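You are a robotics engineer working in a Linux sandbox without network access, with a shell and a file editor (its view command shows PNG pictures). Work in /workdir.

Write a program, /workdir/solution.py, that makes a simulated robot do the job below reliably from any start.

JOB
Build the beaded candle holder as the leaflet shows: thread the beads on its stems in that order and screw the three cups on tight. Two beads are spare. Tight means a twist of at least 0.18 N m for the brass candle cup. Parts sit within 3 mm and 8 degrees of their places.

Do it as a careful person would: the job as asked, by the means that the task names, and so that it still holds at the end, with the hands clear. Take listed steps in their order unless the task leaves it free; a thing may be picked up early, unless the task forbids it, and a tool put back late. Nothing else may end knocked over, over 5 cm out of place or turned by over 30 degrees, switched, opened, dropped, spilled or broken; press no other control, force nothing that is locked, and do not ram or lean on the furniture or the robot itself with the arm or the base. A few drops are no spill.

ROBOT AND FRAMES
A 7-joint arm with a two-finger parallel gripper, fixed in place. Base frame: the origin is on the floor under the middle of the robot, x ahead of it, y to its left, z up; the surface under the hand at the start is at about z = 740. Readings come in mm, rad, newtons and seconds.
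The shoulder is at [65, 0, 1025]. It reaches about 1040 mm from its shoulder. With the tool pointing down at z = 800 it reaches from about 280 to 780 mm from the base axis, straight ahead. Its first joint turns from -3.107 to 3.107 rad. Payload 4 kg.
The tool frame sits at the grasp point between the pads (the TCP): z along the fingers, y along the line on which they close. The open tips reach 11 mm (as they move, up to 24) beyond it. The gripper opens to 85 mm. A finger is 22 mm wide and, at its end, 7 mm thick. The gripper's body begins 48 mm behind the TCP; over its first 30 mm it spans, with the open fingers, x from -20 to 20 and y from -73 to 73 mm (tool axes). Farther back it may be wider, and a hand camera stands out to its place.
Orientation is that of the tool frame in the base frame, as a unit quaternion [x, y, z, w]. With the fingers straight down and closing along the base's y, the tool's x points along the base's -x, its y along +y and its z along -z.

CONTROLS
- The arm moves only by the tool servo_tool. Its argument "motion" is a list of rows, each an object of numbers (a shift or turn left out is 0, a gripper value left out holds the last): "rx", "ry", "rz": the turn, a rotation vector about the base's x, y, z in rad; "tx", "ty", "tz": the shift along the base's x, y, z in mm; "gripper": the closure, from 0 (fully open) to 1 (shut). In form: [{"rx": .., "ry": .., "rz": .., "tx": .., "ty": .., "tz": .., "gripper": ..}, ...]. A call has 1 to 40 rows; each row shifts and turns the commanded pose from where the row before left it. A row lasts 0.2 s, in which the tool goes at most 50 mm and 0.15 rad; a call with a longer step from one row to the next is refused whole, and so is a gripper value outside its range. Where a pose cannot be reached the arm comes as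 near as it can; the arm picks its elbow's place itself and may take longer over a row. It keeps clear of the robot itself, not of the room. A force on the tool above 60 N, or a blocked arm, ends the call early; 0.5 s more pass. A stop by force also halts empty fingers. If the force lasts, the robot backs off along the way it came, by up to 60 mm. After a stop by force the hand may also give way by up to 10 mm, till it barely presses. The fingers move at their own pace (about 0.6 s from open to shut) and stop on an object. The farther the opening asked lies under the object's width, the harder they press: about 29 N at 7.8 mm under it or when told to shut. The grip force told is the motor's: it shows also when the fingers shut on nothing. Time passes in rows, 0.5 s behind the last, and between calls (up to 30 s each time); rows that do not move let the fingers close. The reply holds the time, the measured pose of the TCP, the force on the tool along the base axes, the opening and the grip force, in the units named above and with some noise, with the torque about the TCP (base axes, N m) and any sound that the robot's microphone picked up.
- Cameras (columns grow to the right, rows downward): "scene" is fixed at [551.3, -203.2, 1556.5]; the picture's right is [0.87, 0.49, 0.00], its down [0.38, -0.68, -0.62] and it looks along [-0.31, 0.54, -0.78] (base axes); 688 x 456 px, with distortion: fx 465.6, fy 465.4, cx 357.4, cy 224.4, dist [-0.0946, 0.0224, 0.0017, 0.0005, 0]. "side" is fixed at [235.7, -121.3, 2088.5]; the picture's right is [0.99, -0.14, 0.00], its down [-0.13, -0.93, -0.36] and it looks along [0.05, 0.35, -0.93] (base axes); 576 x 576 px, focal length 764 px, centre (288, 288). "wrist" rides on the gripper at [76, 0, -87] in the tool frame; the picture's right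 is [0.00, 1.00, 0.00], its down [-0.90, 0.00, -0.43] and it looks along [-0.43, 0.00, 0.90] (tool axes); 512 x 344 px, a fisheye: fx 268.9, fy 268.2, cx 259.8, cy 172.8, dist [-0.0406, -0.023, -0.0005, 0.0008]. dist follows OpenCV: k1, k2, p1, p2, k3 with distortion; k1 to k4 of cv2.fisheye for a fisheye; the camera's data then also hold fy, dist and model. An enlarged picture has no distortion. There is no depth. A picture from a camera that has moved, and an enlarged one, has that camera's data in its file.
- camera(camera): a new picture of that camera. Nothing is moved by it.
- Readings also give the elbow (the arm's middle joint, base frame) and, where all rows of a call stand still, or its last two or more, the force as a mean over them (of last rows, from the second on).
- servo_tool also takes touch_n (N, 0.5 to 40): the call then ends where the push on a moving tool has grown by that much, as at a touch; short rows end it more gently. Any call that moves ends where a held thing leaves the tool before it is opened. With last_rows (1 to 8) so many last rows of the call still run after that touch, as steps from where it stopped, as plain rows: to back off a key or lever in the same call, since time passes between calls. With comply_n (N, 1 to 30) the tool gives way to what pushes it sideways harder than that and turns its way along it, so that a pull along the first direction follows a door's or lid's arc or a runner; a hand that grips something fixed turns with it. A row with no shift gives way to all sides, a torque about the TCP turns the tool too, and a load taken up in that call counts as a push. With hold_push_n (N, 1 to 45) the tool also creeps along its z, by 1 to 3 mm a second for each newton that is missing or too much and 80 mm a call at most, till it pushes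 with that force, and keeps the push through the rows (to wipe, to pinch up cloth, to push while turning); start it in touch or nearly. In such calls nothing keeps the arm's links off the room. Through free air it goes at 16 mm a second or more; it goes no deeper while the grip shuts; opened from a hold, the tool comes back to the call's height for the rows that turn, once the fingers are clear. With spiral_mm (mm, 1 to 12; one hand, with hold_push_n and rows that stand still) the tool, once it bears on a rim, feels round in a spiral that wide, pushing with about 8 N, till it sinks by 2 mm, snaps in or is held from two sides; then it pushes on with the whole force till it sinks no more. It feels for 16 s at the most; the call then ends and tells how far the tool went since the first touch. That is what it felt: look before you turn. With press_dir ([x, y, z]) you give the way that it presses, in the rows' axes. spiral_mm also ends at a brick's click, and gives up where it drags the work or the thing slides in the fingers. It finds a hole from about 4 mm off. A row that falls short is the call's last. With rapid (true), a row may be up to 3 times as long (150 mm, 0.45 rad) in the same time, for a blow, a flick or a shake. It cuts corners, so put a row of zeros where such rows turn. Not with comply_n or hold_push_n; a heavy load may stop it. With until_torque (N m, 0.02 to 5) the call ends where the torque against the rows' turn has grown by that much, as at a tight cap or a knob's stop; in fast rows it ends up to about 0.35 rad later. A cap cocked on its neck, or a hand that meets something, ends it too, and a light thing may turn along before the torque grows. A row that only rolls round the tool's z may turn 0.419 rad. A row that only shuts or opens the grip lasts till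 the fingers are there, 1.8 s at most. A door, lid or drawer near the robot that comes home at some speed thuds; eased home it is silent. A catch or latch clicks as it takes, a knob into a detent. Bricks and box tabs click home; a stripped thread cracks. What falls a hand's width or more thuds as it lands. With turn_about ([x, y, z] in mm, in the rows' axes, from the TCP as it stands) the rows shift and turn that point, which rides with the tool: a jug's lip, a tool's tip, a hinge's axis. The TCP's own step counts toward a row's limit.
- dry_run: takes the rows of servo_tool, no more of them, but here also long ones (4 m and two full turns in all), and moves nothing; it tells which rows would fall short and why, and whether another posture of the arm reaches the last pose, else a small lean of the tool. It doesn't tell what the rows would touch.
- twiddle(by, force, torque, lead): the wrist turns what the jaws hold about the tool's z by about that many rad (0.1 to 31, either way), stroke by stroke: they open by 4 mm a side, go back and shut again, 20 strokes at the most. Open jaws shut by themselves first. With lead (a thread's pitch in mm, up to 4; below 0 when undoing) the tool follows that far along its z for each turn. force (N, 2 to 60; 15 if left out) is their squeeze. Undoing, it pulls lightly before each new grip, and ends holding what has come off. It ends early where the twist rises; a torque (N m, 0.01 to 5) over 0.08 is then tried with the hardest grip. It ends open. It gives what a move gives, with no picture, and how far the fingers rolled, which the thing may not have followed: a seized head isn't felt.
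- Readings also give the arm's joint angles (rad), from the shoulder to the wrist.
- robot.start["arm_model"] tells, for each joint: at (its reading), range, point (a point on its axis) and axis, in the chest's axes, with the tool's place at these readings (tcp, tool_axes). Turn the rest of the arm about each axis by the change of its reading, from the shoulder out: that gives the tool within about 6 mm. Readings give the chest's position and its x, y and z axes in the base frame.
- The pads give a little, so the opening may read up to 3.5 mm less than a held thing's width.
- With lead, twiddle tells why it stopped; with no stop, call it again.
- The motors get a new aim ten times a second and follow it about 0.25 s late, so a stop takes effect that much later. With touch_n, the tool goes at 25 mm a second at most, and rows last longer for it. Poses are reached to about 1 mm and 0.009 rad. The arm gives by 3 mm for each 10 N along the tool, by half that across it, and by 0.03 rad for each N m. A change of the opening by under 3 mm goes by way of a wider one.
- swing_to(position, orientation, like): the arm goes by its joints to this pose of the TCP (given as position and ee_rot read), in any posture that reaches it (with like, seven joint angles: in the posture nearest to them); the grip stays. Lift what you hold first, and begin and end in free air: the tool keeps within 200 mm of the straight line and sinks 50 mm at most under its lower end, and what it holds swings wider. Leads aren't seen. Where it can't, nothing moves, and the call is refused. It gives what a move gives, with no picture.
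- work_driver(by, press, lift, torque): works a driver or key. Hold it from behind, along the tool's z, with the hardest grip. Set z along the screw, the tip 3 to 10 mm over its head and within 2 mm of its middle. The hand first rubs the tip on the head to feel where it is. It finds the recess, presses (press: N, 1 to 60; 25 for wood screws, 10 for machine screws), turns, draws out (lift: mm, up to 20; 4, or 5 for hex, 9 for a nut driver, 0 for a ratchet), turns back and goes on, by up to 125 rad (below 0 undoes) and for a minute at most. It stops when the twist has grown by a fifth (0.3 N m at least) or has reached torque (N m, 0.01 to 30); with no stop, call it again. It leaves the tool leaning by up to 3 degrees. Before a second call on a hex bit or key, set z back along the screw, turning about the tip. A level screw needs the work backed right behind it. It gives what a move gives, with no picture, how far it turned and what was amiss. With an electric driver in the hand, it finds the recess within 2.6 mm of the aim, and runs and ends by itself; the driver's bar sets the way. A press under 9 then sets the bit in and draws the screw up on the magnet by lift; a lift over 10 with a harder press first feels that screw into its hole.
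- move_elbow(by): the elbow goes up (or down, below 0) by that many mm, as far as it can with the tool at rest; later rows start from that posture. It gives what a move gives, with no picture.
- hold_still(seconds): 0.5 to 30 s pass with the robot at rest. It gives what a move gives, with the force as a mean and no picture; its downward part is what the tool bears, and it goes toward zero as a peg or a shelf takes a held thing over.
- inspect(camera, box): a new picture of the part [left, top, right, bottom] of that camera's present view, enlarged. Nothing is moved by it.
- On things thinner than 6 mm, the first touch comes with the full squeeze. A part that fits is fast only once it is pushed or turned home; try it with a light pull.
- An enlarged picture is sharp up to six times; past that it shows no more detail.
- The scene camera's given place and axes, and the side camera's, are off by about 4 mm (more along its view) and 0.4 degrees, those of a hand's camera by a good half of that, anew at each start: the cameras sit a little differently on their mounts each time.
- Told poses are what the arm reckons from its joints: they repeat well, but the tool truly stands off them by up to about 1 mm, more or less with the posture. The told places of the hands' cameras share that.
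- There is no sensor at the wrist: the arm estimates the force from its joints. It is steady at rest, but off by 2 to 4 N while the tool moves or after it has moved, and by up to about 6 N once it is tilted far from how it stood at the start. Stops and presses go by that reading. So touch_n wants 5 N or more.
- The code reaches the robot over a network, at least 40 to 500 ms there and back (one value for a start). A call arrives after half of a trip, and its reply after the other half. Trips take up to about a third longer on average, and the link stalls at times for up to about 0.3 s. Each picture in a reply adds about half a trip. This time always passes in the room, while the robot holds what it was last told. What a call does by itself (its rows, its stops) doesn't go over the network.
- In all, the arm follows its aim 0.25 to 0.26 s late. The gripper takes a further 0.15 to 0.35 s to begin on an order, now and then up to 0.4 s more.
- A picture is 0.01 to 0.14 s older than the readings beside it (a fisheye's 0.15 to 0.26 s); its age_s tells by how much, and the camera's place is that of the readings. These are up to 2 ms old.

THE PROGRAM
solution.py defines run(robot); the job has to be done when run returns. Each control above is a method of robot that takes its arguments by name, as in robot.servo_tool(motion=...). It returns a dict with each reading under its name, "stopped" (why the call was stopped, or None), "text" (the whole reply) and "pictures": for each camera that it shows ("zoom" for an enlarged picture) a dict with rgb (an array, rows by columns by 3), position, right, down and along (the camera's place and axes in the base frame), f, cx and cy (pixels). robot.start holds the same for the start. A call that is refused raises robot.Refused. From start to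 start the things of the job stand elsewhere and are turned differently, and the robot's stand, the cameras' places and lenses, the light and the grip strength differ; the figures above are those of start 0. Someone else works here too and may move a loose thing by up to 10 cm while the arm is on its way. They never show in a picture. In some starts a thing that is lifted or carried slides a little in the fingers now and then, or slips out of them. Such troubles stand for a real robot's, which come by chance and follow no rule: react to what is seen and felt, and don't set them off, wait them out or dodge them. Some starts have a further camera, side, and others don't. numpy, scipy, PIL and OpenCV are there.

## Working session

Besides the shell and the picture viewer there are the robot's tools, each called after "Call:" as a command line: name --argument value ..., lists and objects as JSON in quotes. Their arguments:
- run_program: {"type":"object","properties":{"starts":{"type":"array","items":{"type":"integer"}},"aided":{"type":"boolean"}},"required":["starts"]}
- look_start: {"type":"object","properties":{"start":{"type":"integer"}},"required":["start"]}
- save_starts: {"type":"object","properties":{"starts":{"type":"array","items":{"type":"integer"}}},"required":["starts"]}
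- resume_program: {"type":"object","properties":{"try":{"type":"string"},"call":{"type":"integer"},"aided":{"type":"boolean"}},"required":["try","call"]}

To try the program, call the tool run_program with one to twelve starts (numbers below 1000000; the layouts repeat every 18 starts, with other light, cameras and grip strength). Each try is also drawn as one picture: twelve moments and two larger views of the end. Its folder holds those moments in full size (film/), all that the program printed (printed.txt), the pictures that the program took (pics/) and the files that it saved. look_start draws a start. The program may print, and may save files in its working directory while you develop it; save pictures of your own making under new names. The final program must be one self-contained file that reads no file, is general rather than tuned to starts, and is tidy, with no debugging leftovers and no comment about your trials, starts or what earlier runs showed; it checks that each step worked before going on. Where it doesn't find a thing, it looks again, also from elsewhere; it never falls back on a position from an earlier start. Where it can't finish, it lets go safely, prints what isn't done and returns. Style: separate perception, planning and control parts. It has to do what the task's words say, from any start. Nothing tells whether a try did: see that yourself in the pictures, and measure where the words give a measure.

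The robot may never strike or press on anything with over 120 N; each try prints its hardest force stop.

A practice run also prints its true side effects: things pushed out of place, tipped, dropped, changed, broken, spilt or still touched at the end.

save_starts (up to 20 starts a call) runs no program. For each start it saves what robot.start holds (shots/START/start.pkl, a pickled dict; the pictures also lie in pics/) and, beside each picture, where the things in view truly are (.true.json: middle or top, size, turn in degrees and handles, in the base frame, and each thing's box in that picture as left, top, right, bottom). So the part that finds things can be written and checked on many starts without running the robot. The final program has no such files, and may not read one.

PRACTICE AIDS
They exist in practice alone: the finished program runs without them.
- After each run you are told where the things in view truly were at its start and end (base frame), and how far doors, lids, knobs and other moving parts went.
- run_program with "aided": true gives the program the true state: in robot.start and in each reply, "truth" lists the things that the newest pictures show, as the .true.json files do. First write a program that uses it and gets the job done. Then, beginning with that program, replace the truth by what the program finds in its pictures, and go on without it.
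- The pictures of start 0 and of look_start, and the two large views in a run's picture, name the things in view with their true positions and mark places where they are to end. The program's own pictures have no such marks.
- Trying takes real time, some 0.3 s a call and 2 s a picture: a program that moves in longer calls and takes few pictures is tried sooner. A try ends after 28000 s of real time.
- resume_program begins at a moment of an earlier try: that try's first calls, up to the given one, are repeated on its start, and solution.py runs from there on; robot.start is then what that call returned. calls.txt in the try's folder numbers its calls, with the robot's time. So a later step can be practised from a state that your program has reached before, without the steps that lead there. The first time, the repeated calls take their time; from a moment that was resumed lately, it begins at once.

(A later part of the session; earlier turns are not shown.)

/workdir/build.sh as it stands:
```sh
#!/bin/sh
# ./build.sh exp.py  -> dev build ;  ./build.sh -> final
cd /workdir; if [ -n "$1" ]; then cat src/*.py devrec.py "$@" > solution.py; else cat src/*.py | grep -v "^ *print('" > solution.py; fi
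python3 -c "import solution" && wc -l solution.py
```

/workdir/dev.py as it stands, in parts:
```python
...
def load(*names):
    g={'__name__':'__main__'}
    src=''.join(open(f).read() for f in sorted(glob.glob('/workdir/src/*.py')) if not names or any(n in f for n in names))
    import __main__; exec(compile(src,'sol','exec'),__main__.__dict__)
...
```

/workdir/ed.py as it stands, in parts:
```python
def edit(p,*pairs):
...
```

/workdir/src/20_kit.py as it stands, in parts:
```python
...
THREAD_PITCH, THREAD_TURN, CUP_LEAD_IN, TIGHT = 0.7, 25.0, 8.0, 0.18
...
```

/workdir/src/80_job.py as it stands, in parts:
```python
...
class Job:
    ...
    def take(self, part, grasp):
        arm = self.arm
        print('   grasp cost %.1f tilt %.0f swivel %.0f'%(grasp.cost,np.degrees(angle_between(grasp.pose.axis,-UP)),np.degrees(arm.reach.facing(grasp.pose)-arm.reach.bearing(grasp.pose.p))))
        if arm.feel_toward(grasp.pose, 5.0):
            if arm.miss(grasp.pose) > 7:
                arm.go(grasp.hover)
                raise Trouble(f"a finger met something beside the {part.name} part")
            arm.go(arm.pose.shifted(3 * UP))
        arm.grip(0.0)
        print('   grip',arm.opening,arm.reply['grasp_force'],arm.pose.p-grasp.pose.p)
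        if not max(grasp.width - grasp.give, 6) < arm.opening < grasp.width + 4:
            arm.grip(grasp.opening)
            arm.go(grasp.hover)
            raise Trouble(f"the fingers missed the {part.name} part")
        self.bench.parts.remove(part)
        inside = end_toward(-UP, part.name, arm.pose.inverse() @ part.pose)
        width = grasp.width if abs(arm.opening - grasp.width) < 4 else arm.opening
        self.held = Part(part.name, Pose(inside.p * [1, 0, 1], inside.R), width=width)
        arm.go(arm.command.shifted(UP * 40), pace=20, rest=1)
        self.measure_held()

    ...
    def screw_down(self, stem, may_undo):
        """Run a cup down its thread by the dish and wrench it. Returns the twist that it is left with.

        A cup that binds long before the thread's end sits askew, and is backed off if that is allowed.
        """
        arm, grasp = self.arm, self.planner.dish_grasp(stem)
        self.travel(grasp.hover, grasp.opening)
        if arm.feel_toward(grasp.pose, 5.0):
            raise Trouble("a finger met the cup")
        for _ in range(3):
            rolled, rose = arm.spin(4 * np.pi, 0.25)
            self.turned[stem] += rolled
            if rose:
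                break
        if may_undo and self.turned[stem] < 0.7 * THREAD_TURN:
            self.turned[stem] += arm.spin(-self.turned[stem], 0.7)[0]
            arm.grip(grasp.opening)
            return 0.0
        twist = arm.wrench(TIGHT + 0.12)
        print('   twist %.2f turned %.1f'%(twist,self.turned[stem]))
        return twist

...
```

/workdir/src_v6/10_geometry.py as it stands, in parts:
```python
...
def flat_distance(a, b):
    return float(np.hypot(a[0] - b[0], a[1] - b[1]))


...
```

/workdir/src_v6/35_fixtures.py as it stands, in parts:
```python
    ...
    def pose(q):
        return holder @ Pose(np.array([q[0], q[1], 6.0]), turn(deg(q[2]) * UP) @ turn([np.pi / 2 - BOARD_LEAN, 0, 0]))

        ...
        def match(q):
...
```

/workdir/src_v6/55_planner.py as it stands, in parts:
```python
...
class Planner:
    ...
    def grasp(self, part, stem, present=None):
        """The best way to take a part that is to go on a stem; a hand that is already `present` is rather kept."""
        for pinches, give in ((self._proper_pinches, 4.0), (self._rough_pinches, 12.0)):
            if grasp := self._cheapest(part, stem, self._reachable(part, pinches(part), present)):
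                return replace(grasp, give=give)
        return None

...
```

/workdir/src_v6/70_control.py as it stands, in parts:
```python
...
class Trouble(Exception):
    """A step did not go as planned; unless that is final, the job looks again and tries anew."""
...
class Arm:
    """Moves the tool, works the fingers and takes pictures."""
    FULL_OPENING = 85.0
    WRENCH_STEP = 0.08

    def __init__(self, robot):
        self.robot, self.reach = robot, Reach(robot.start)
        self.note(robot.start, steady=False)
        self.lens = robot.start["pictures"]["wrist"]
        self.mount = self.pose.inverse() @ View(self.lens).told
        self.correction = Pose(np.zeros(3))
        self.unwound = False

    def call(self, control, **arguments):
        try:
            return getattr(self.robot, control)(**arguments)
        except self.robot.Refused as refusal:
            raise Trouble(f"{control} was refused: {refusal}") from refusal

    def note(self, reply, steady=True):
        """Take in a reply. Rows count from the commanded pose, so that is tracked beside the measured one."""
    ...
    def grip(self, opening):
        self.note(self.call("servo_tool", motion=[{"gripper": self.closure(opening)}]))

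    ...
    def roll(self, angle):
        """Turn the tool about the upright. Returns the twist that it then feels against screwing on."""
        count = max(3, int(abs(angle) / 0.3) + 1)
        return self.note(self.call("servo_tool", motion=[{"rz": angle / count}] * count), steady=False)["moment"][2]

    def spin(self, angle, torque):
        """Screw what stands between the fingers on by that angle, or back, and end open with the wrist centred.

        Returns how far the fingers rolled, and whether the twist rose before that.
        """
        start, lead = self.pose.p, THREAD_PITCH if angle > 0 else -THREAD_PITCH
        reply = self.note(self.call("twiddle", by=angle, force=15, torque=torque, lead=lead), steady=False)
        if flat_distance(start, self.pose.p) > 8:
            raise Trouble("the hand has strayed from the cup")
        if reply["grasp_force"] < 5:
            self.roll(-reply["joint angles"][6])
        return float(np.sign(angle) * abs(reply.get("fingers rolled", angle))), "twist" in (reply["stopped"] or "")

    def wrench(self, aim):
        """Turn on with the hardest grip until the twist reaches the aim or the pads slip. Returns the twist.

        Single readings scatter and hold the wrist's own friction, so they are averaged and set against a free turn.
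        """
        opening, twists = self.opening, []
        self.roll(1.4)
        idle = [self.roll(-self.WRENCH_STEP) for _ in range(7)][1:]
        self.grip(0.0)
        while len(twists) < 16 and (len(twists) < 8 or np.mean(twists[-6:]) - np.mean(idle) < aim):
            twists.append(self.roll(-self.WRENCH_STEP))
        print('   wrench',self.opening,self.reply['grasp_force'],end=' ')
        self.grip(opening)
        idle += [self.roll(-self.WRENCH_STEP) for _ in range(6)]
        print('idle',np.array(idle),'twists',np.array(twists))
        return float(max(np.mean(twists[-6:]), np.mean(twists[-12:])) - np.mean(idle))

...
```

View /workdir/v/a.png

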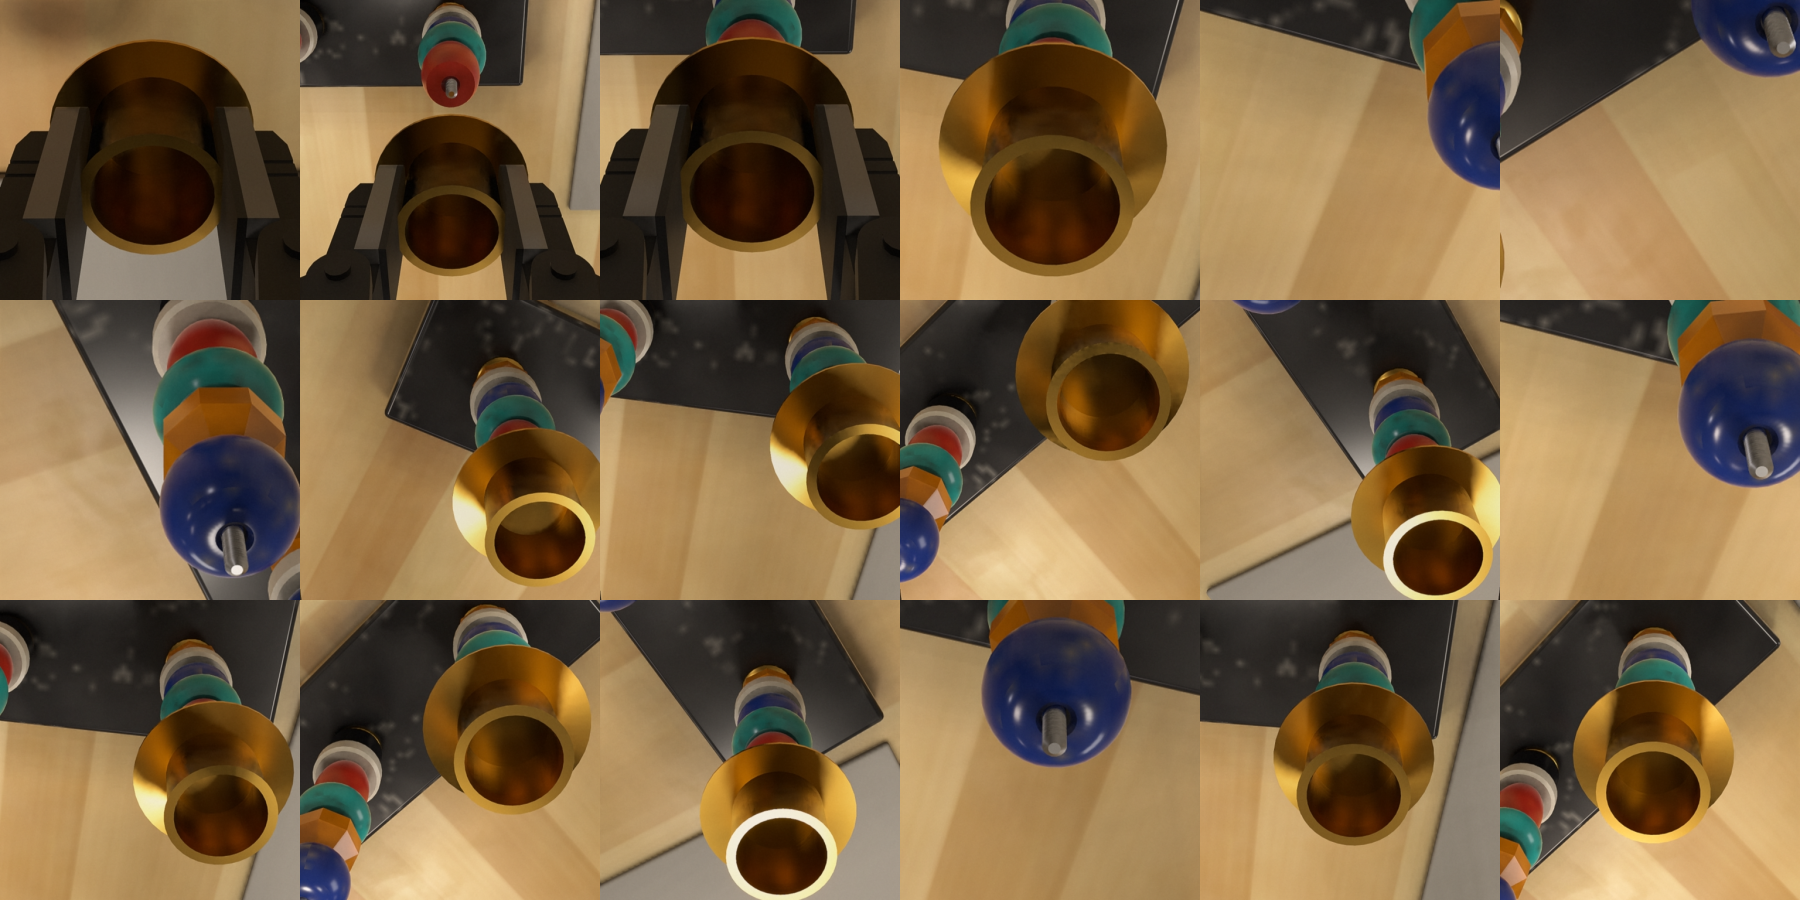

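```bash
cd /workdir && python3 - <<'EOF'
import glob,re,numpy as np
rows=[]
for f in sorted(glob.glob('runs/0*/log.txt')):
    if int(f[5:8])<33: continue
    L=open(f).read().split('\n')
    last=None; pos=None
    for i,l in enumerate(L):
        m=re.match(r'\s+\[(\d+) twiddle t=.*\| \[([-\d.]+), ([-\d.]+), ([-\d.]+)\] \[([-\d.]+), ([-\d.]+), ([-\d.]+)\] ([\d.]+) ([-\d.]+)',l)
        if l.startswith('== cup'): pos=None; seq=[]
        if m:
            p=np.array([float(m[2]),float(m[3])]); 
            if pos is not None: rows.append((np.linalg.norm(p-pos),f[5:-8],m[1],m[8],m[9]))
            pos=p
rows.sort(reverse=True); print(len(rows)); print([(round(r[0],1),)+r[1:] for r in rows[:16]])
print(np.percentile([r[0] for r in rows],[50,90,97]))
EOF
grep -h "strayed" runs/0[345]*/log.txt | wc -l
cat > t66.py <<'EOF'
from dev import *; load()
P='runs/053_start126/pics/'
for n in (440,442,448,450,460,463,471,483):
    j=json.load(open(P+f'{n}_zoom.json')); print(n,{k:v for k,v in j.items() if k in('position','along')})
EOF
python3 t66.py; sed -n 418,441p runs/053_start126/calls.txt | awk '{printf "%s %s %s | ", $1,$2,$4}'
```

```text
261
[(np.float64(170.6), '034_start54', '259', '41.5', '7.854'), (np.float64(50.0), '036_start104', '519', '66.7', '12.566'), (np.float64(1.6), '050_start27', '887', '68.0', '5.271'), (np.float64(1.5), '033_start67', '359', '66.4', '5.166'), (np.float64(1.3), '051_start19', '883', '67.2', '12.566'), (np.float64(1.3), '036_start83', '378', '67.7', '12.566'), (np.float64(1.2), '050_start27', '885', '66.9', '12.566'), (np.float64(1.2), '033_start61', '497', '66.7', '12.566'), (np.float64(1.2), '033_start71', '398', '67.3', '5.114'), (np.float64(1.2), '036_start76', '441', '67.7', '5.149'), (np.float64(1.2), '045_start117', '504', '66.9', '5.271'),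 (np.float64(1.1), '045_start110', '498', '66.8', '12.566'), (np.float64(1.1), '033_start67', '357', '67.6', '12.566'), (np.float64(1.1), '034_start54', '39', '67.9', '4.992'), (np.float64(1.1), '045_start111', '442', '67.7', '12.566'), (np.float64(1.1), '036_start77', '364', '67.3', '5.166')]
[0.5        0.94339811 1.21403002]
0
440 {'position': [329.2, 576.9, 1041.1], 'along': [-0.1861, -0.3897, -0.9019]}
442 {'position': [370.2, 529.1, 1041.2], 'along': [-0.4176, -0.1161, -0.9011]}
448 {'position': [397.7, 511.4, 1021.2], 'along': [-0.234, -0.3607, -0.9028]}
450 {'position': [431.4, 457.1, 1020.7], 'along': [-0.4268, -0.0488, -0.903]}
460 {'position': [397.3, 490.4, 1022.6], 'along': [-0.2994, -0.3094, -0.9026]}
463 {'position': [410.4, 501.6, 1001.6], 'along': [-0.3016, -0.3024, -0.9041]}
471 {'position': [399.3, 511.5, 1031.6], 'along': [-0.2416, -0.3588, -0.9016]}
483 {'position': [330.2, 577.4, 1041.4], 'along': [-0.182, -0.3897, -0.9028]}
418 832.6 servo_tool | 419 834.0 move_elbow | 420 834.2 inspect | 421 835.4 servo_tool | 422 838.7 servo_tool | 423 876.4 twiddle | 424 890.4 twiddle | 425 892.6 twiddle | 426 894.8 twiddle | 427 896.3 servo_tool | 428 898.0 servo_tool | 429 901.8 servo_tool | 430 903.7 move_elbow | 431 903.9 inspect | 432 906.8 servo_tool | 433 908.3 move_elbow | 434 908.5 inspect | 435 912.5 servo_tool | 436 912.7 inspect | 437 915.6 servo_tool | 438 915.8 inspect | 439 922.3 servo_tool | 440 923.6 move_elbow | 441 923.8 inspect | 
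```

```bash
cd /workdir && grep -n -B14 -A8 "\[519 twiddle" runs/036_start104/log.txt | cut -c1-220; cat mkstate.py; cat exp.py | head -30
```

```text
265-   held [-0.27  0.09 22.39] [ 0.02 -0.00 -1.00] moved 0.5 1deg sup 0.84 hole 0.00 share 0.77
266-   inserted depth 7.1 of 10.0 [0.09 0.32] lean 0.3 [-0.3, 0.7, 4.0]
267-   [498 twiddle t=1135.2] the force on the tool passed its limit at 68 N (the readings are from after the stop); the commanded pose is now the measured one | None | [247.5, 510.8, 928.8] [-0.2, 1.5, -1.9] 15.2 3.822
268-   elbow 90
269-sight 1 0 0 0 [-0.68 -0.00  0.00] 0.82
270-   elbow 31
271-sight 1 -50 0 0 [-1.12  0.39  0.00] 0.82
272-sight 0 0 0 0 [-0.12  0.28  0.00] 0.81
273-sight 0 -50 0 0 [-0.23 -0.07  0.00] 0.82
274-sight 2 0 0 0 [-0.06  0.84  0.00] 0.78
275-sight 2 -50 0 0 [0.09 0.14 0.00] 0.83
276-stems [ -0.43   0.19 146.67] 0.14 [1, 0, 2]
277-   stack cup [ 0.13 -0.01  2.74] along 0.3 sup 0.85 hole 0.00
278-  settled cup 1 2.7378405702369 t 1165.2
279:   [519 twiddle t=1220.8] None | None | [297.5, 508.7, 917.2] [-0.9, 0.2, 1.4] 66.7 12.566
280-   [521 twiddle t=1269.3] the twist at the wrist rose to the torque asked for | None | [297.3, 509.0, 917.6] [-0.5, 0.2, 1.7] 67.3 8.133
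281-   wrench 45.5 28.6 idle [-0.01  0.05  0.01  0.09 -0.05  0.02  0.06  0.06  0.13  0.08  0.04  0.08] twists [0.33 0.43 0.49 0.25 0.49 0.40 0.35 0.56]
282-   twist 0.38 turned 28.6
283-   elbow 32
284-sight 1 0 0 0 [0.36 0.36 0.00] 0.85
285-sight 1 -50 0 0 [ 0.52 -0.24  0.00] 0.82
286-sight 0 0 0 0 [0.26 0.43 0.00] 0.83
287-sight 0 -50 0 0 [ 0.54 -0.15  0.00] 0.82
# mkstate.py RUN CALL -> state.py (job state for resume_program)
import sys,pickle,base64,re,os,zlib
from dev import *; load()
run,n=sys.argv[1],int(sys.argv[2])
if os.path.exists(run+'/states.pkl'):
    S=pickle.load(open(run+'/states.pkl','rb')); start=S['start']; st=S[n]
else:
    start=pickle.load(open('shots/%s/start.pkl'%re.search(r'start(\d+)',run).group(1),'rb'))
    start={k:v for k,v in start.items() if k!='truth'}; start['pictures']={'wrist':start['pictures']['wrist']}
    st=[l for l in loadlog(run) if l['n']<=n][-1]['state']
if len(sys.argv)>3: exec(sys.argv[3])
start['pictures']['wrist']['rgb']=np.zeros_like(start['pictures']['wrist']['rgb'])
open('state.py','w').write('STATE=%r\n'%base64.b64encode(zlib.compress(pickle.dumps((start,st)))).decode())
print(st['stacks'],[p[0] for p in st['parts']],st['held'])
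def run(robot):
    j,robot=devjob(robot)
    try:
        try:
            if STATE:
                done=[0,0,0]
                for step,stem in itertools.product(STEPS,(0,2,1)):
                    if not step[stem]: continue
                    done[stem]+=1
                    if done[stem]>len(j.bench.stacks[stem]):
                        print('==',step[stem],stem,'call',robot.n); j.mount(step[stem],stem)
                    if step[stem]=='cup' and stem not in j.tight: j.tighten(stem)
            else: j.build()
        except Trouble as t: print('CANNOT GO ON',t)
        j.withdraw(); print('LEFT',j.left_to_do(),'parts',[(p.name,p.pose.p) for p in j.bench.parts])
        if j.bench.holder is not None:
            robot.tag='end'; v=j.arm.look_at_room(); uv=v.project(j.bench.holder.p+UP*90).astype(int)
            robot.inspect(camera='scene',box=[int(x) for x in np.clip([uv[0]-90,uv[1]-75,uv[0]+90,uv[1]+75],0,[688,456,688,456])])
    except Exception: traceback.print_exc(file=sys.stdout)
    robot.save()
```

```bash
cd /workdir && cat > solution.py <<'EOF'
import numpy as np
def run(robot):
    print(robot.start['text'][:900])
    robot.camera(camera='wrist')
    for k in range(3):
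        r=robot.twiddle(by=4*np.pi,force=15,torque=0.25,lead=0.7)
        print(k,r['text'][:1100])
        robot.camera(camera='wrist')
        if r['stopped'] is None or 'twist' in r['stopped']: break
EOF
```

```text
(no output)
```

Call:
resume_program --try "053_start126" --call 422

```text
start 126: the program ran to its end; ended at 902 s after 3 calls; force stops 0; side effects: none; picture: runs/054_start126/film.png
truly, at the start (base frame, mm): orange bicone bead middle [281.0, 344.0, 751.0], turned 22.0 degrees; white disc bead middle [232.0, 678.0, 750.0], turned 116.0 degrees; blue round bead middle [125.0, 379.0, 751.0], turned 150.0 degrees; teal wheel bead middle [-65.0, 660.0, 748.0], turned -27.0 degrees; red barrel bead middle [287.0, 253.0, 754.0], turned -98.0 degrees; black drum bead middle [54.0, 724.0, 755.0], turned 71.0 degrees; white disc bead middle [623.0, 233.0, 745.0], turned 174.0 degrees; red barrel bead middle [138.0, 439.0, 754.0], turned 135.0 degrees; teal wheel bead middle [576.0, 138.0, 748.0], turned 131.0 degrees; orange bicone bead middle [198.0, 396.0, 751.0], turned 176.0 degrees; blue round bead middle [179.0, 700.0, 756.0], turned -155.0 degrees; orange bicone bead middle [468.0, 473.0, 751.0], turned -136.0 degrees; white disc bead middle [386.0, 144.0, 745.0], turned -176.0 degrees; blue round bead middle [448.0, 254.0, 756.0], turned -29.0 degrees; teal wheel bead middle [470.0, 105.0, 748.0], turned -137.0 degrees; red barrel bead middle [246.0, 453.0, 754.0], turned -145.0 degrees
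truly, at the end (base frame, mm): orange bicone bead middle [358.0, 449.0, 781.0], turned 15.0 degrees; white disc bead middle [298.0, 509.0, 795.0], turned 81.0 degrees; blue round bead middle [357.0, 448.0, 814.0], turned 126.0 degrees; teal wheel bead middle [298.0, 509.0, 836.0], turned -83.0 degrees; red barrel bead middle [238.0, 570.0, 856.0], turned -102.0 degrees; black drum bead middle [298.0, 509.0, 780.0], turned 32.0 degrees; white disc bead middle [237.0, 569.0, 798.0], turned -154.0 degrees; red barrel bead middle [298.0, 509.0, 814.0], turned 88.0 degrees; teal wheel bead middle [238.0, 570.0, 834.0], turned 161.0 degrees; orange bicone bead middle [237.0, 569.0, 781.0], turned 151.0 degrees; blue round bead middle [297.0, 509.0, 878.0], turned 175.0 degrees; orange bicone bead middle [297.0, 509.0, 855.0], turned -137.0 degrees; white disc bead middle [358.0, 448.0, 798.0], turned -166.0 degrees; blue round bead middle [238.0, 570.0, 814.0], turned -11.0 degrees; teal wheel bead middle [358.0, 448.0, 834.0], turned -106.0 degrees; red barrel bead middle [357.0, 449.0, 856.0], turned -116.0 degrees
time: 838.7
position: [357.4, 448.3, 898.6]
ee_rot: [0.882, 0.471, -0.002, -0.001]
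wrist_force: [2.7, -0.4, -1.1]
moment: [-0.05, 0.34, -0.04]
opening: 61.6
grasp_force: 0.0
joint angles: [0.702, 0.731, -0.51, 1.374, 0.365, 1.133, -0.276]
elbow: [277.1, 175.1, 1340.2]
joints allow a turn about the tool's z of: [3.665, -3.84]
chest position: [0.0, -0.0, 1025.0]
chest axes: [[1.0, 0.0, 0.0], [0.0, 1.0, 0.0], [0.0, 0.0, 1.0]]
0 time: 902.0
position: [358.5, 448.7, 896.3]
ee_rot: [-0.169, 0.986, 0.007, -0.001]
wrist_force: [2.1, -1.5, -0.3]
mean force: [2.48, -1.23, -0.14]
moment: [0.05, 0.2, 0.04]
opening: 68.0
grasp_force: 0.1
joint angles: [1.602, 1.012, 1.363, 1.431, -1.0, 1.471, -3.063]
elbow: [58.8, 360.0, 1242.0]
chest position: [0.0, -0.0, 1025.0]
chest axes: [[1.0, 0.0, 0.0], [0.0, 1.0, 0.0], [0.0, 0.0, 1.0]]
fingers rolled: 9.041
strokes: 8
```

```bash
cd /workdir && cp final_v2.py solution.py && ls runs | tail -1
```

```text
054_start126
```

```bash
cd /workdir && cat > solution.py <<'EOF'
import numpy as np
def run(robot):
    def show(l,r): print(l,r['time'],r['stopped'],r['position'],r['joint angles'],r['elbow'][2],r['opening'],r.get('fingers rolled'),r.get('strokes'))
    def roll(a):
        n=max(3,int(abs(a)/0.3)+1); return robot.servo_tool(motion=[{'rz':a/n}]*n)
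    r=robot.start; show('start',r)
    for by in (1.5,2.0,3.0,4.0,2*np.pi):
        r=robot.twiddle(by=by,force=15,torque=0.25,lead=0.7); show('by %.1f'%by,r)
        r=roll(-r['joint angles'][6]); show('   centred',r)
EOF
```

```text
(no output)
```

Call:
resume_program --try "053_start126" --call 422

```text
start 126: the program ran to its end; ended at 923 s after 10 calls; force stops 0; side effects: none; picture: runs/055_start126/film.png
truly, at the start (base frame, mm): orange bicone bead middle [281.0, 344.0, 751.0], turned 22.0 degrees; white disc bead middle [232.0, 678.0, 750.0], turned 116.0 degrees; blue round bead middle [125.0, 379.0, 751.0], turned 150.0 degrees; teal wheel bead middle [-65.0, 660.0, 748.0], turned -27.0 degrees; red barrel bead middle [287.0, 253.0, 754.0], turned -98.0 degrees; black drum bead middle [54.0, 724.0, 755.0], turned 71.0 degrees; white disc bead middle [623.0, 233.0, 745.0], turned 174.0 degrees; red barrel bead middle [138.0, 439.0, 754.0], turned 135.0 degrees; teal wheel bead middle [576.0, 138.0, 748.0], turned 131.0 degrees; orange bicone bead middle [198.0, 396.0, 751.0], turned 176.0 degrees; blue round bead middle [179.0, 700.0, 756.0], turned -155.0 degrees; orange bicone bead middle [468.0, 473.0, 751.0], turned -136.0 degrees; white disc bead middle [386.0, 144.0, 745.0], turned -176.0 degrees; blue round bead middle [448.0, 254.0, 756.0], turned -29.0 degrees; teal wheel bead middle [470.0, 105.0, 748.0], turned -137.0 degrees; red barrel bead middle [246.0, 453.0, 754.0], turned -145.0 degrees
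truly, at the end (base frame, mm): orange bicone bead middle [357.0, 449.0, 781.0], turned 15.0 degrees; white disc bead middle [297.0, 510.0, 795.0], turned 81.0 degrees; blue round bead middle [357.0, 449.0, 814.0], turned 126.0 degrees; teal wheel bead middle [298.0, 509.0, 836.0], turned -83.0 degrees; red barrel bead middle [237.0, 570.0, 856.0], turned -102.0 degrees; black drum bead middle [297.0, 510.0, 780.0], turned 32.0 degrees; white disc bead middle [237.0, 570.0, 798.0], turned -154.0 degrees; red barrel bead middle [298.0, 510.0, 814.0], turned 88.0 degrees; teal wheel bead middle [238.0, 570.0, 834.0], turned 161.0 degrees; orange bicone bead middle [237.0, 570.0, 781.0], turned 151.0 degrees; blue round bead middle [297.0, 510.0, 878.0], turned 175.0 degrees; orange bicone bead middle [297.0, 510.0, 855.0], turned -137.0 degrees; white disc bead middle [357.0, 449.0, 798.0], turned -166.0 degrees; blue round bead middle [238.0, 570.0, 814.0], turned -11.0 degrees; teal wheel bead middle [357.0, 449.0, 834.0], turned -106.0 degrees; red barrel bead middle [357.0, 449.0, 856.0], turned -117.0 degrees
start 838.7 None [357.4, 448.3, 898.6] [0.702, 0.731, -0.51, 1.374, 0.365, 1.133, -0.276] 1340.2 61.6 None None
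by 1.5 846.3 None [357.4, 448.5, 898.4] [0.962, 0.667, -0.031, 1.395, 0.017, 1.077, -1.515] 1356.1 67.6 1.501 2
   centred 848.3 None [358.1, 449.1, 898.6] [0.689, 0.745, -0.545, 1.363, 0.396, 1.15, -0.276] 1336.0 67.6 None None
by 2.0 857.0 None [357.8, 448.6, 898.4] [1.038, 0.668, 0.096, 1.389, -0.066, 1.089, -1.937] 1355.1 67.6 2.007 2
   centred 859.1 None [358.2, 448.4, 898.9] [0.422, 1.031, -1.281, 1.368, 0.984, 1.433, -0.733] 1245.9 67.6 None None
by 3.0 868.4 None [357.7, 448.8, 898.4] [1.028, 0.661, 0.068, 1.401, -0.035, 1.072, -3.026] 1356.0 67.6 3.002 2
   centred 872.4 None [358.3, 449.5, 897.1] [0.494, 0.895, -0.993, 1.358, 0.74, 1.281, -0.557] 1291.7 67.6 None None
by 4.0 894.1 None [358.3, 448.0, 898.0] [0.909, 0.677, -0.12, 1.382, 0.079, 1.091, -0.911] 1353.0 67.3 3.997 3
   centred 895.6 None [357.8, 448.1, 897.7] [0.791, 0.707, -0.344, 1.37, 0.246, 1.119, -0.127] 1346.0 66.9 None None
by 6.3 919.6 None [357.3, 448.4, 899.0] [1.3, 0.714, 0.571, 1.398, -0.4, 1.152, -2.78] 1341.1 67.6 6.283 3
   centred 922.6 None [357.8, 448.3, 899.1] [0.546, 0.829, -0.857, 1.377, 0.646, 1.218, -0.787] 1313.1 67.6 None None
```

```bash
cd /workdir && cp final_v2.py solution.py
```

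```text
(no output)
```

```bash
cd /workdir && cat > solution.py <<'EOF'
import numpy as np
def run(robot):
    def show(l,r): print(l,r['time'],r['stopped'],r['position'],r['joint angles'],r['elbow'][2],r['opening'],r['wrist_force'],r.get('fingers rolled'),r.get('strokes'))
    def roll(a):
        n=max(3,int(abs(a)/0.15)+1); return robot.servo_tool(motion=[{'rz':a/n}]*n)
    r=robot.start; show('start',r)
    for k in range(10):
        r=robot.twiddle(by=2.1,force=15,torque=0.25,lead=0.7); show('by',r); s=r['stopped']
        r=roll(-r['joint angles'][6]); show('   centred',r)
        if s: break
EOF
```

```text
(no output)
```

Call:
resume_program --try "053_start126" --call 422

```text
start 126: the program ran to its end; ended at 953 s after 18 calls; force stops 0; side effects: none; picture: runs/056_start126/film.png
truly, at the start (base frame, mm): orange bicone bead middle [281.0, 344.0, 751.0], turned 22.0 degrees; white disc bead middle [232.0, 678.0, 750.0], turned 116.0 degrees; blue round bead middle [125.0, 379.0, 751.0], turned 150.0 degrees; teal wheel bead middle [-65.0, 660.0, 748.0], turned -27.0 degrees; red barrel bead middle [287.0, 253.0, 754.0], turned -98.0 degrees; black drum bead middle [54.0, 724.0, 755.0], turned 71.0 degrees; white disc bead middle [623.0, 233.0, 745.0], turned 174.0 degrees; red barrel bead middle [138.0, 439.0, 754.0], turned 135.0 degrees; teal wheel bead middle [576.0, 138.0, 748.0], turned 131.0 degrees; orange bicone bead middle [198.0, 396.0, 751.0], turned 176.0 degrees; blue round bead middle [179.0, 700.0, 756.0], turned -155.0 degrees; orange bicone bead middle [468.0, 473.0, 751.0], turned -136.0 degrees; white disc bead middle [386.0, 144.0, 745.0], turned -176.0 degrees; blue round bead middle [448.0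, 254.0, 756.0], turned -29.0 degrees; teal wheel bead middle [470.0, 105.0, 748.0], turned -137.0 degrees; red barrel bead middle [246.0, 453.0, 754.0], turned -145.0 degrees
truly, at the end (base frame, mm): orange bicone bead middle [357.0, 449.0, 781.0], turned 15.0 degrees; white disc bead middle [297.0, 510.0, 795.0], turned 81.0 degrees; blue round bead middle [357.0, 449.0, 814.0], turned 125.0 degrees; teal wheel bead middle [298.0, 509.0, 836.0], turned -83.0 degrees; red barrel bead middle [237.0, 570.0, 856.0], turned -102.0 degrees; black drum bead middle [297.0, 510.0, 780.0], turned 32.0 degrees; white disc bead middle [237.0, 570.0, 798.0], turned -154.0 degrees; red barrel bead middle [298.0, 510.0, 814.0], turned 88.0 degrees; teal wheel bead middle [238.0, 570.0, 834.0], turned 161.0 degrees; orange bicone bead middle [237.0, 570.0, 781.0], turned 151.0 degrees; blue round bead middle [297.0, 510.0, 878.0], turned 175.0 degrees; orange bicone bead middle [297.0, 510.0, 855.0], turned -137.0 degrees; white disc bead middle [357.0, 449.0, 798.0], turned -166.0 degrees; blue round bead middle [238.0, 570.0, 814.0], turned -11.0 degrees; teal wheel bead middle [357.0, 449.0, 834.0], turned -106.0 degrees; red barrel bead middle [357.0, 449.0, 856.0], turned -117.0 degrees
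None [357.4, 448.3, 898.6] [0.702, 0.731, -0.51, 1.374, 0.365, 1.133, -0.276] 1340.2 61.6 [2.7, -0.4, -1.1] None None
by 847.0 None [357.6, 449.1, 898.9] [1.063, 0.668, 0.148, 1.391, -0.113, 1.091, -2.009] 1354.1 67.6 [4.1, -1.7, -0.7] 2.094 2
   centred 850.5 None [358.4, 449.0, 898.7] [0.791, 0.703, -0.344, 1.37, 0.248, 1.115, -0.279] 1347.1 67.6 [2.9, 0.7, 0.1] None None
by 859.0 None [357.6, 448.9, 898.8] [1.121, 0.674, 0.237, 1.391, -0.162, 1.1, -2.068] 1353.0 67.6 [2.6, -1.1, -0.1] 2.094 2
   centred 862.5 None [357.7, 448.4, 898.7] [0.826, 0.689, -0.283, 1.384, 0.206, 1.096, -0.281] 1350.8 67.6 [2.2, 0.1, -1.3] None None
by 870.7 None [357.3, 448.6, 899.5] [1.136, 0.667, 0.258, 1.403, -0.171, 1.087, -2.089] 1354.1 67.3 [1.7, 0.6, -1.1] 2.094 2
   centred 874.2 None [357.7, 449.0, 898.6] [0.824, 0.691, -0.278, 1.379, 0.19, 1.098, -0.271] 1350.2 67.3 [3.0, -2.6, -0.8] None None
by 882.5 None [357.6, 448.7, 899.2] [1.131, 0.672, 0.265, 1.396, -0.19, 1.098, -2.087] 1353.0 67.3 [2.8, 0.4, 0.5] 2.094 2
   centred 886.0 None [357.7, 448.4, 899.0] [0.838, 0.691, -0.258, 1.374, 0.187, 1.108, -0.284] 1350.0 67.3 [3.6, -0.6, -0.8] None None
by 894.5 None [357.6, 448.9, 899.5] [1.145, 0.675, 0.279, 1.389, -0.19, 1.107, -2.101] 1352.0 67.6 [2.8, -0.6, -0.7] 2.094 2
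   centred 898.3 None [357.4, 448.4, 899.3] [0.841, 0.684, -0.253, 1.386, 0.185, 1.093, -0.283] 1352.1 67.6 [2.4, 0.7, -0.3] None None
by 906.8 None [357.6, 449.3, 899.7] [1.147, 0.674, 0.284, 1.395, -0.195, 1.101, -2.091] 1353.1 67.3 [2.4, -2.4, -0.6] 2.094 2
   centred 910.3 None [358.6, 449.2, 899.3] [0.841, 0.688, -0.246, 1.377, 0.173, 1.1, -0.284] 1351.1 67.3 [2.2, -2.1, 0.9] None None
by 919.1 None [357.8, 447.9, 899.5] [1.141, 0.674, 0.288, 1.395, -0.208, 1.105, -2.091] 1352.2 67.3 [3.1, 1.1, -1.4] 2.094 2
   centred 922.6 None [358.6, 448.1, 898.9] [0.845, 0.686, -0.239, 1.382, 0.171, 1.096, -0.284] 1352.1 67.3 [2.4, -0.5, -0.6] None None
by 930.9 None [357.5, 449.1, 899.4] [1.159, 0.677, 0.3, 1.393, -0.201, 1.105, -2.108] 1352.0 67.6 [4.2, -0.8, -1.7] 2.094 2
   centred 934.6 None [357.7, 448.8, 899.0] [0.846, 0.681, -0.237, 1.389, 0.169, 1.086, -0.283] 1352.9 67.6 [1.4, -0.6, -0.2] None None
by 950.9 the twist at the wrist rose to the torque asked for [357.4, 448.6, 899.1] [0.944, 0.67, -0.068, 1.389, 0.049, 1.084, -0.845] 1355.0 67.6 [2.9, 0.9, -1.4] 1.03 2
   centred 953.0 None [357.2, 448.4, 899.2] [0.824, 0.688, -0.283, 1.386, 0.202, 1.094, -0.113] 1351.2 67.6 [1.9, 0.0, -1.4] None None
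```

```bash
cd /workdir && cp final_v2.py solution.py
```

```text
(no output)
```

```bash
cd /workdir && rm -rf src_v7 && cp -r src src_v7 && python3 - <<'EOF'
from ed import edit
edit('src/70_control.py',
("    WRENCH_STEP = 0.08\n","    STROKE, WRENCH_STEP = 2.1, 0.08\n"),
("int(abs(angle) / 0.3) + 1)","int(abs(angle) / 0.15) + 1)"),
(('    def spin(self, angle, torque):','    def wrench(self, aim):'),'''    def loosen_grip(self):
        if self.reply["grasp_force"] > 5:
            self.grip(self.opening + 14)

    def centre_wrist(self):
        self.loosen_grip()
        self.roll(-self.reply["joint angles"][6])

    def spin(self, angle, torque):
        """Screw what stands between the fingers on by that angle, or back, and end open with the wrist centred.

        The strokes are short, since the elbow swings out and the hand strays when the wrist nears its end.
        Returns how far the fingers rolled, and whether the twist rose before that.
        """
        start, way, rolled = self.pose.p, float(np.sign(angle)), 0.0
        strokes = int(abs(angle) / self.STROKE) + 1
        if abs(self.reply["joint angles"][6]) > 0.7:
            self.centre_wrist()
        for _ in range(strokes):
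            reply = self.call("twiddle", by=angle / strokes, force=15, torque=torque, lead=way * THREAD_PITCH)
            self.note(reply, steady=False)
            rolled += abs(reply.get("fingers rolled", angle / strokes))
            if flat_distance(start, self.pose.p) > 5:
                self.loosen_grip()
                raise Trouble("the hand has strayed from the cup")
            self.centre_wrist()
            if reply["stopped"] or reply["grasp_force"] > 5:
                break
        return way * rolled, "twist" in (reply["stopped"] or "")

'''))
edit('src/80_job.py',('''            arm.grip(grasp.opening)
            return 0.0
''','''            return 0.0
'''))
EOF
sed -n '/def roll/,/def _view/p' src/70_control.py; ./build.sh exp.py
```

```text
    def roll(self, angle):
        """Turn the tool about the upright. Returns the twist that it then feels against screwing on."""
        count = max(3, int(abs(angle) / 0.15) + 1)
        return self.note(self.call("servo_tool", motion=[{"rz": angle / count}] * count), steady=False)["moment"][2]

    def loosen_grip(self):
        if self.reply["grasp_force"] > 5:
            self.grip(self.opening + 14)

    def centre_wrist(self):
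        self.loosen_grip()
        self.roll(-self.reply["joint angles"][6])

    def spin(self, angle, torque):
        """Screw what stands between the fingers on by that angle, or back, and end open with the wrist centred.

        The strokes are short, since the elbow swings out and the hand strays when the wrist nears its end.
        Returns how far the fingers rolled, and whether the twist rose before that.
        """
        start, way, rolled = self.pose.p, float(np.sign(angle)), 0.0
        strokes = int(abs(angle) / self.STROKE) + 1
        if abs(self.reply["joint angles"][6]) > 0.7:
            self.centre_wrist()
        for _ in range(strokes):
            reply = self.call("twiddle", by=angle / strokes, force=15, torque=torque, lead=way * THREAD_PITCH)
            self.note(reply, steady=False)
            rolled += abs(reply.get("fingers rolled", angle / strokes))
            if flat_distance(start, self.pose.p) > 5:
                self.loosen_grip()
                raise Trouble("the hand has strayed from the cup")
            self.centre_wrist()
            if reply["stopped"] or reply["grasp_force"] > 5:
                break
        return way * rolled, "twist" in (reply["stopped"] or "")

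    def wrench(self, aim):
        """Turn on with the hardest grip until the twist reaches the aim or the pads slip. Returns the twist.

        Single readings scatter and hold the wrist's own friction, so they are averaged and set against a free turn.
        """
        opening, twists = self.opening, []
        self.roll(1.4)
        idle = [self.roll(-self.WRENCH_STEP) for _ in range(7)][1:]
        self.grip(0.0)
        while len(twists) < 16 and (len(twists) < 8 or np.mean(twists[-6:]) - np.mean(idle) < aim):
            twists.append(self.roll(-self.WRENCH_STEP))
        print('   wrench',self.opening,self.reply['grasp_force'],end=' ')
        self.grip(opening)
        idle += [self.roll(-self.WRENCH_STEP) for _ in range(6)]
        print('idle',np.array(idle),'twists',np.array(twists))
        return float(max(np.mean(twists[-6:]), np.mean(twists[-12:])) - np.mean(idle))

    def _view(self, picture):
2402 solution.py
```

```bash
cd /workdir && ./build.sh && cp solution.py final_v3.py && awk 'length>120{print FNR}' solution.py; grep -n "print(" solution.py
```

```text
2318 solution.py
2238:                print(f"Looking again: {trouble}.")
2271:                    print(f"The {STEM_NAMES[stem]} cup is tightened to {twist:.2f} N m.")
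2315:        print(f"Cannot go on: {trouble}.")
2318:    print(f"Not done: {'; '.join(left)}." if left else "The candle holder is built and its cups are tight.")
```

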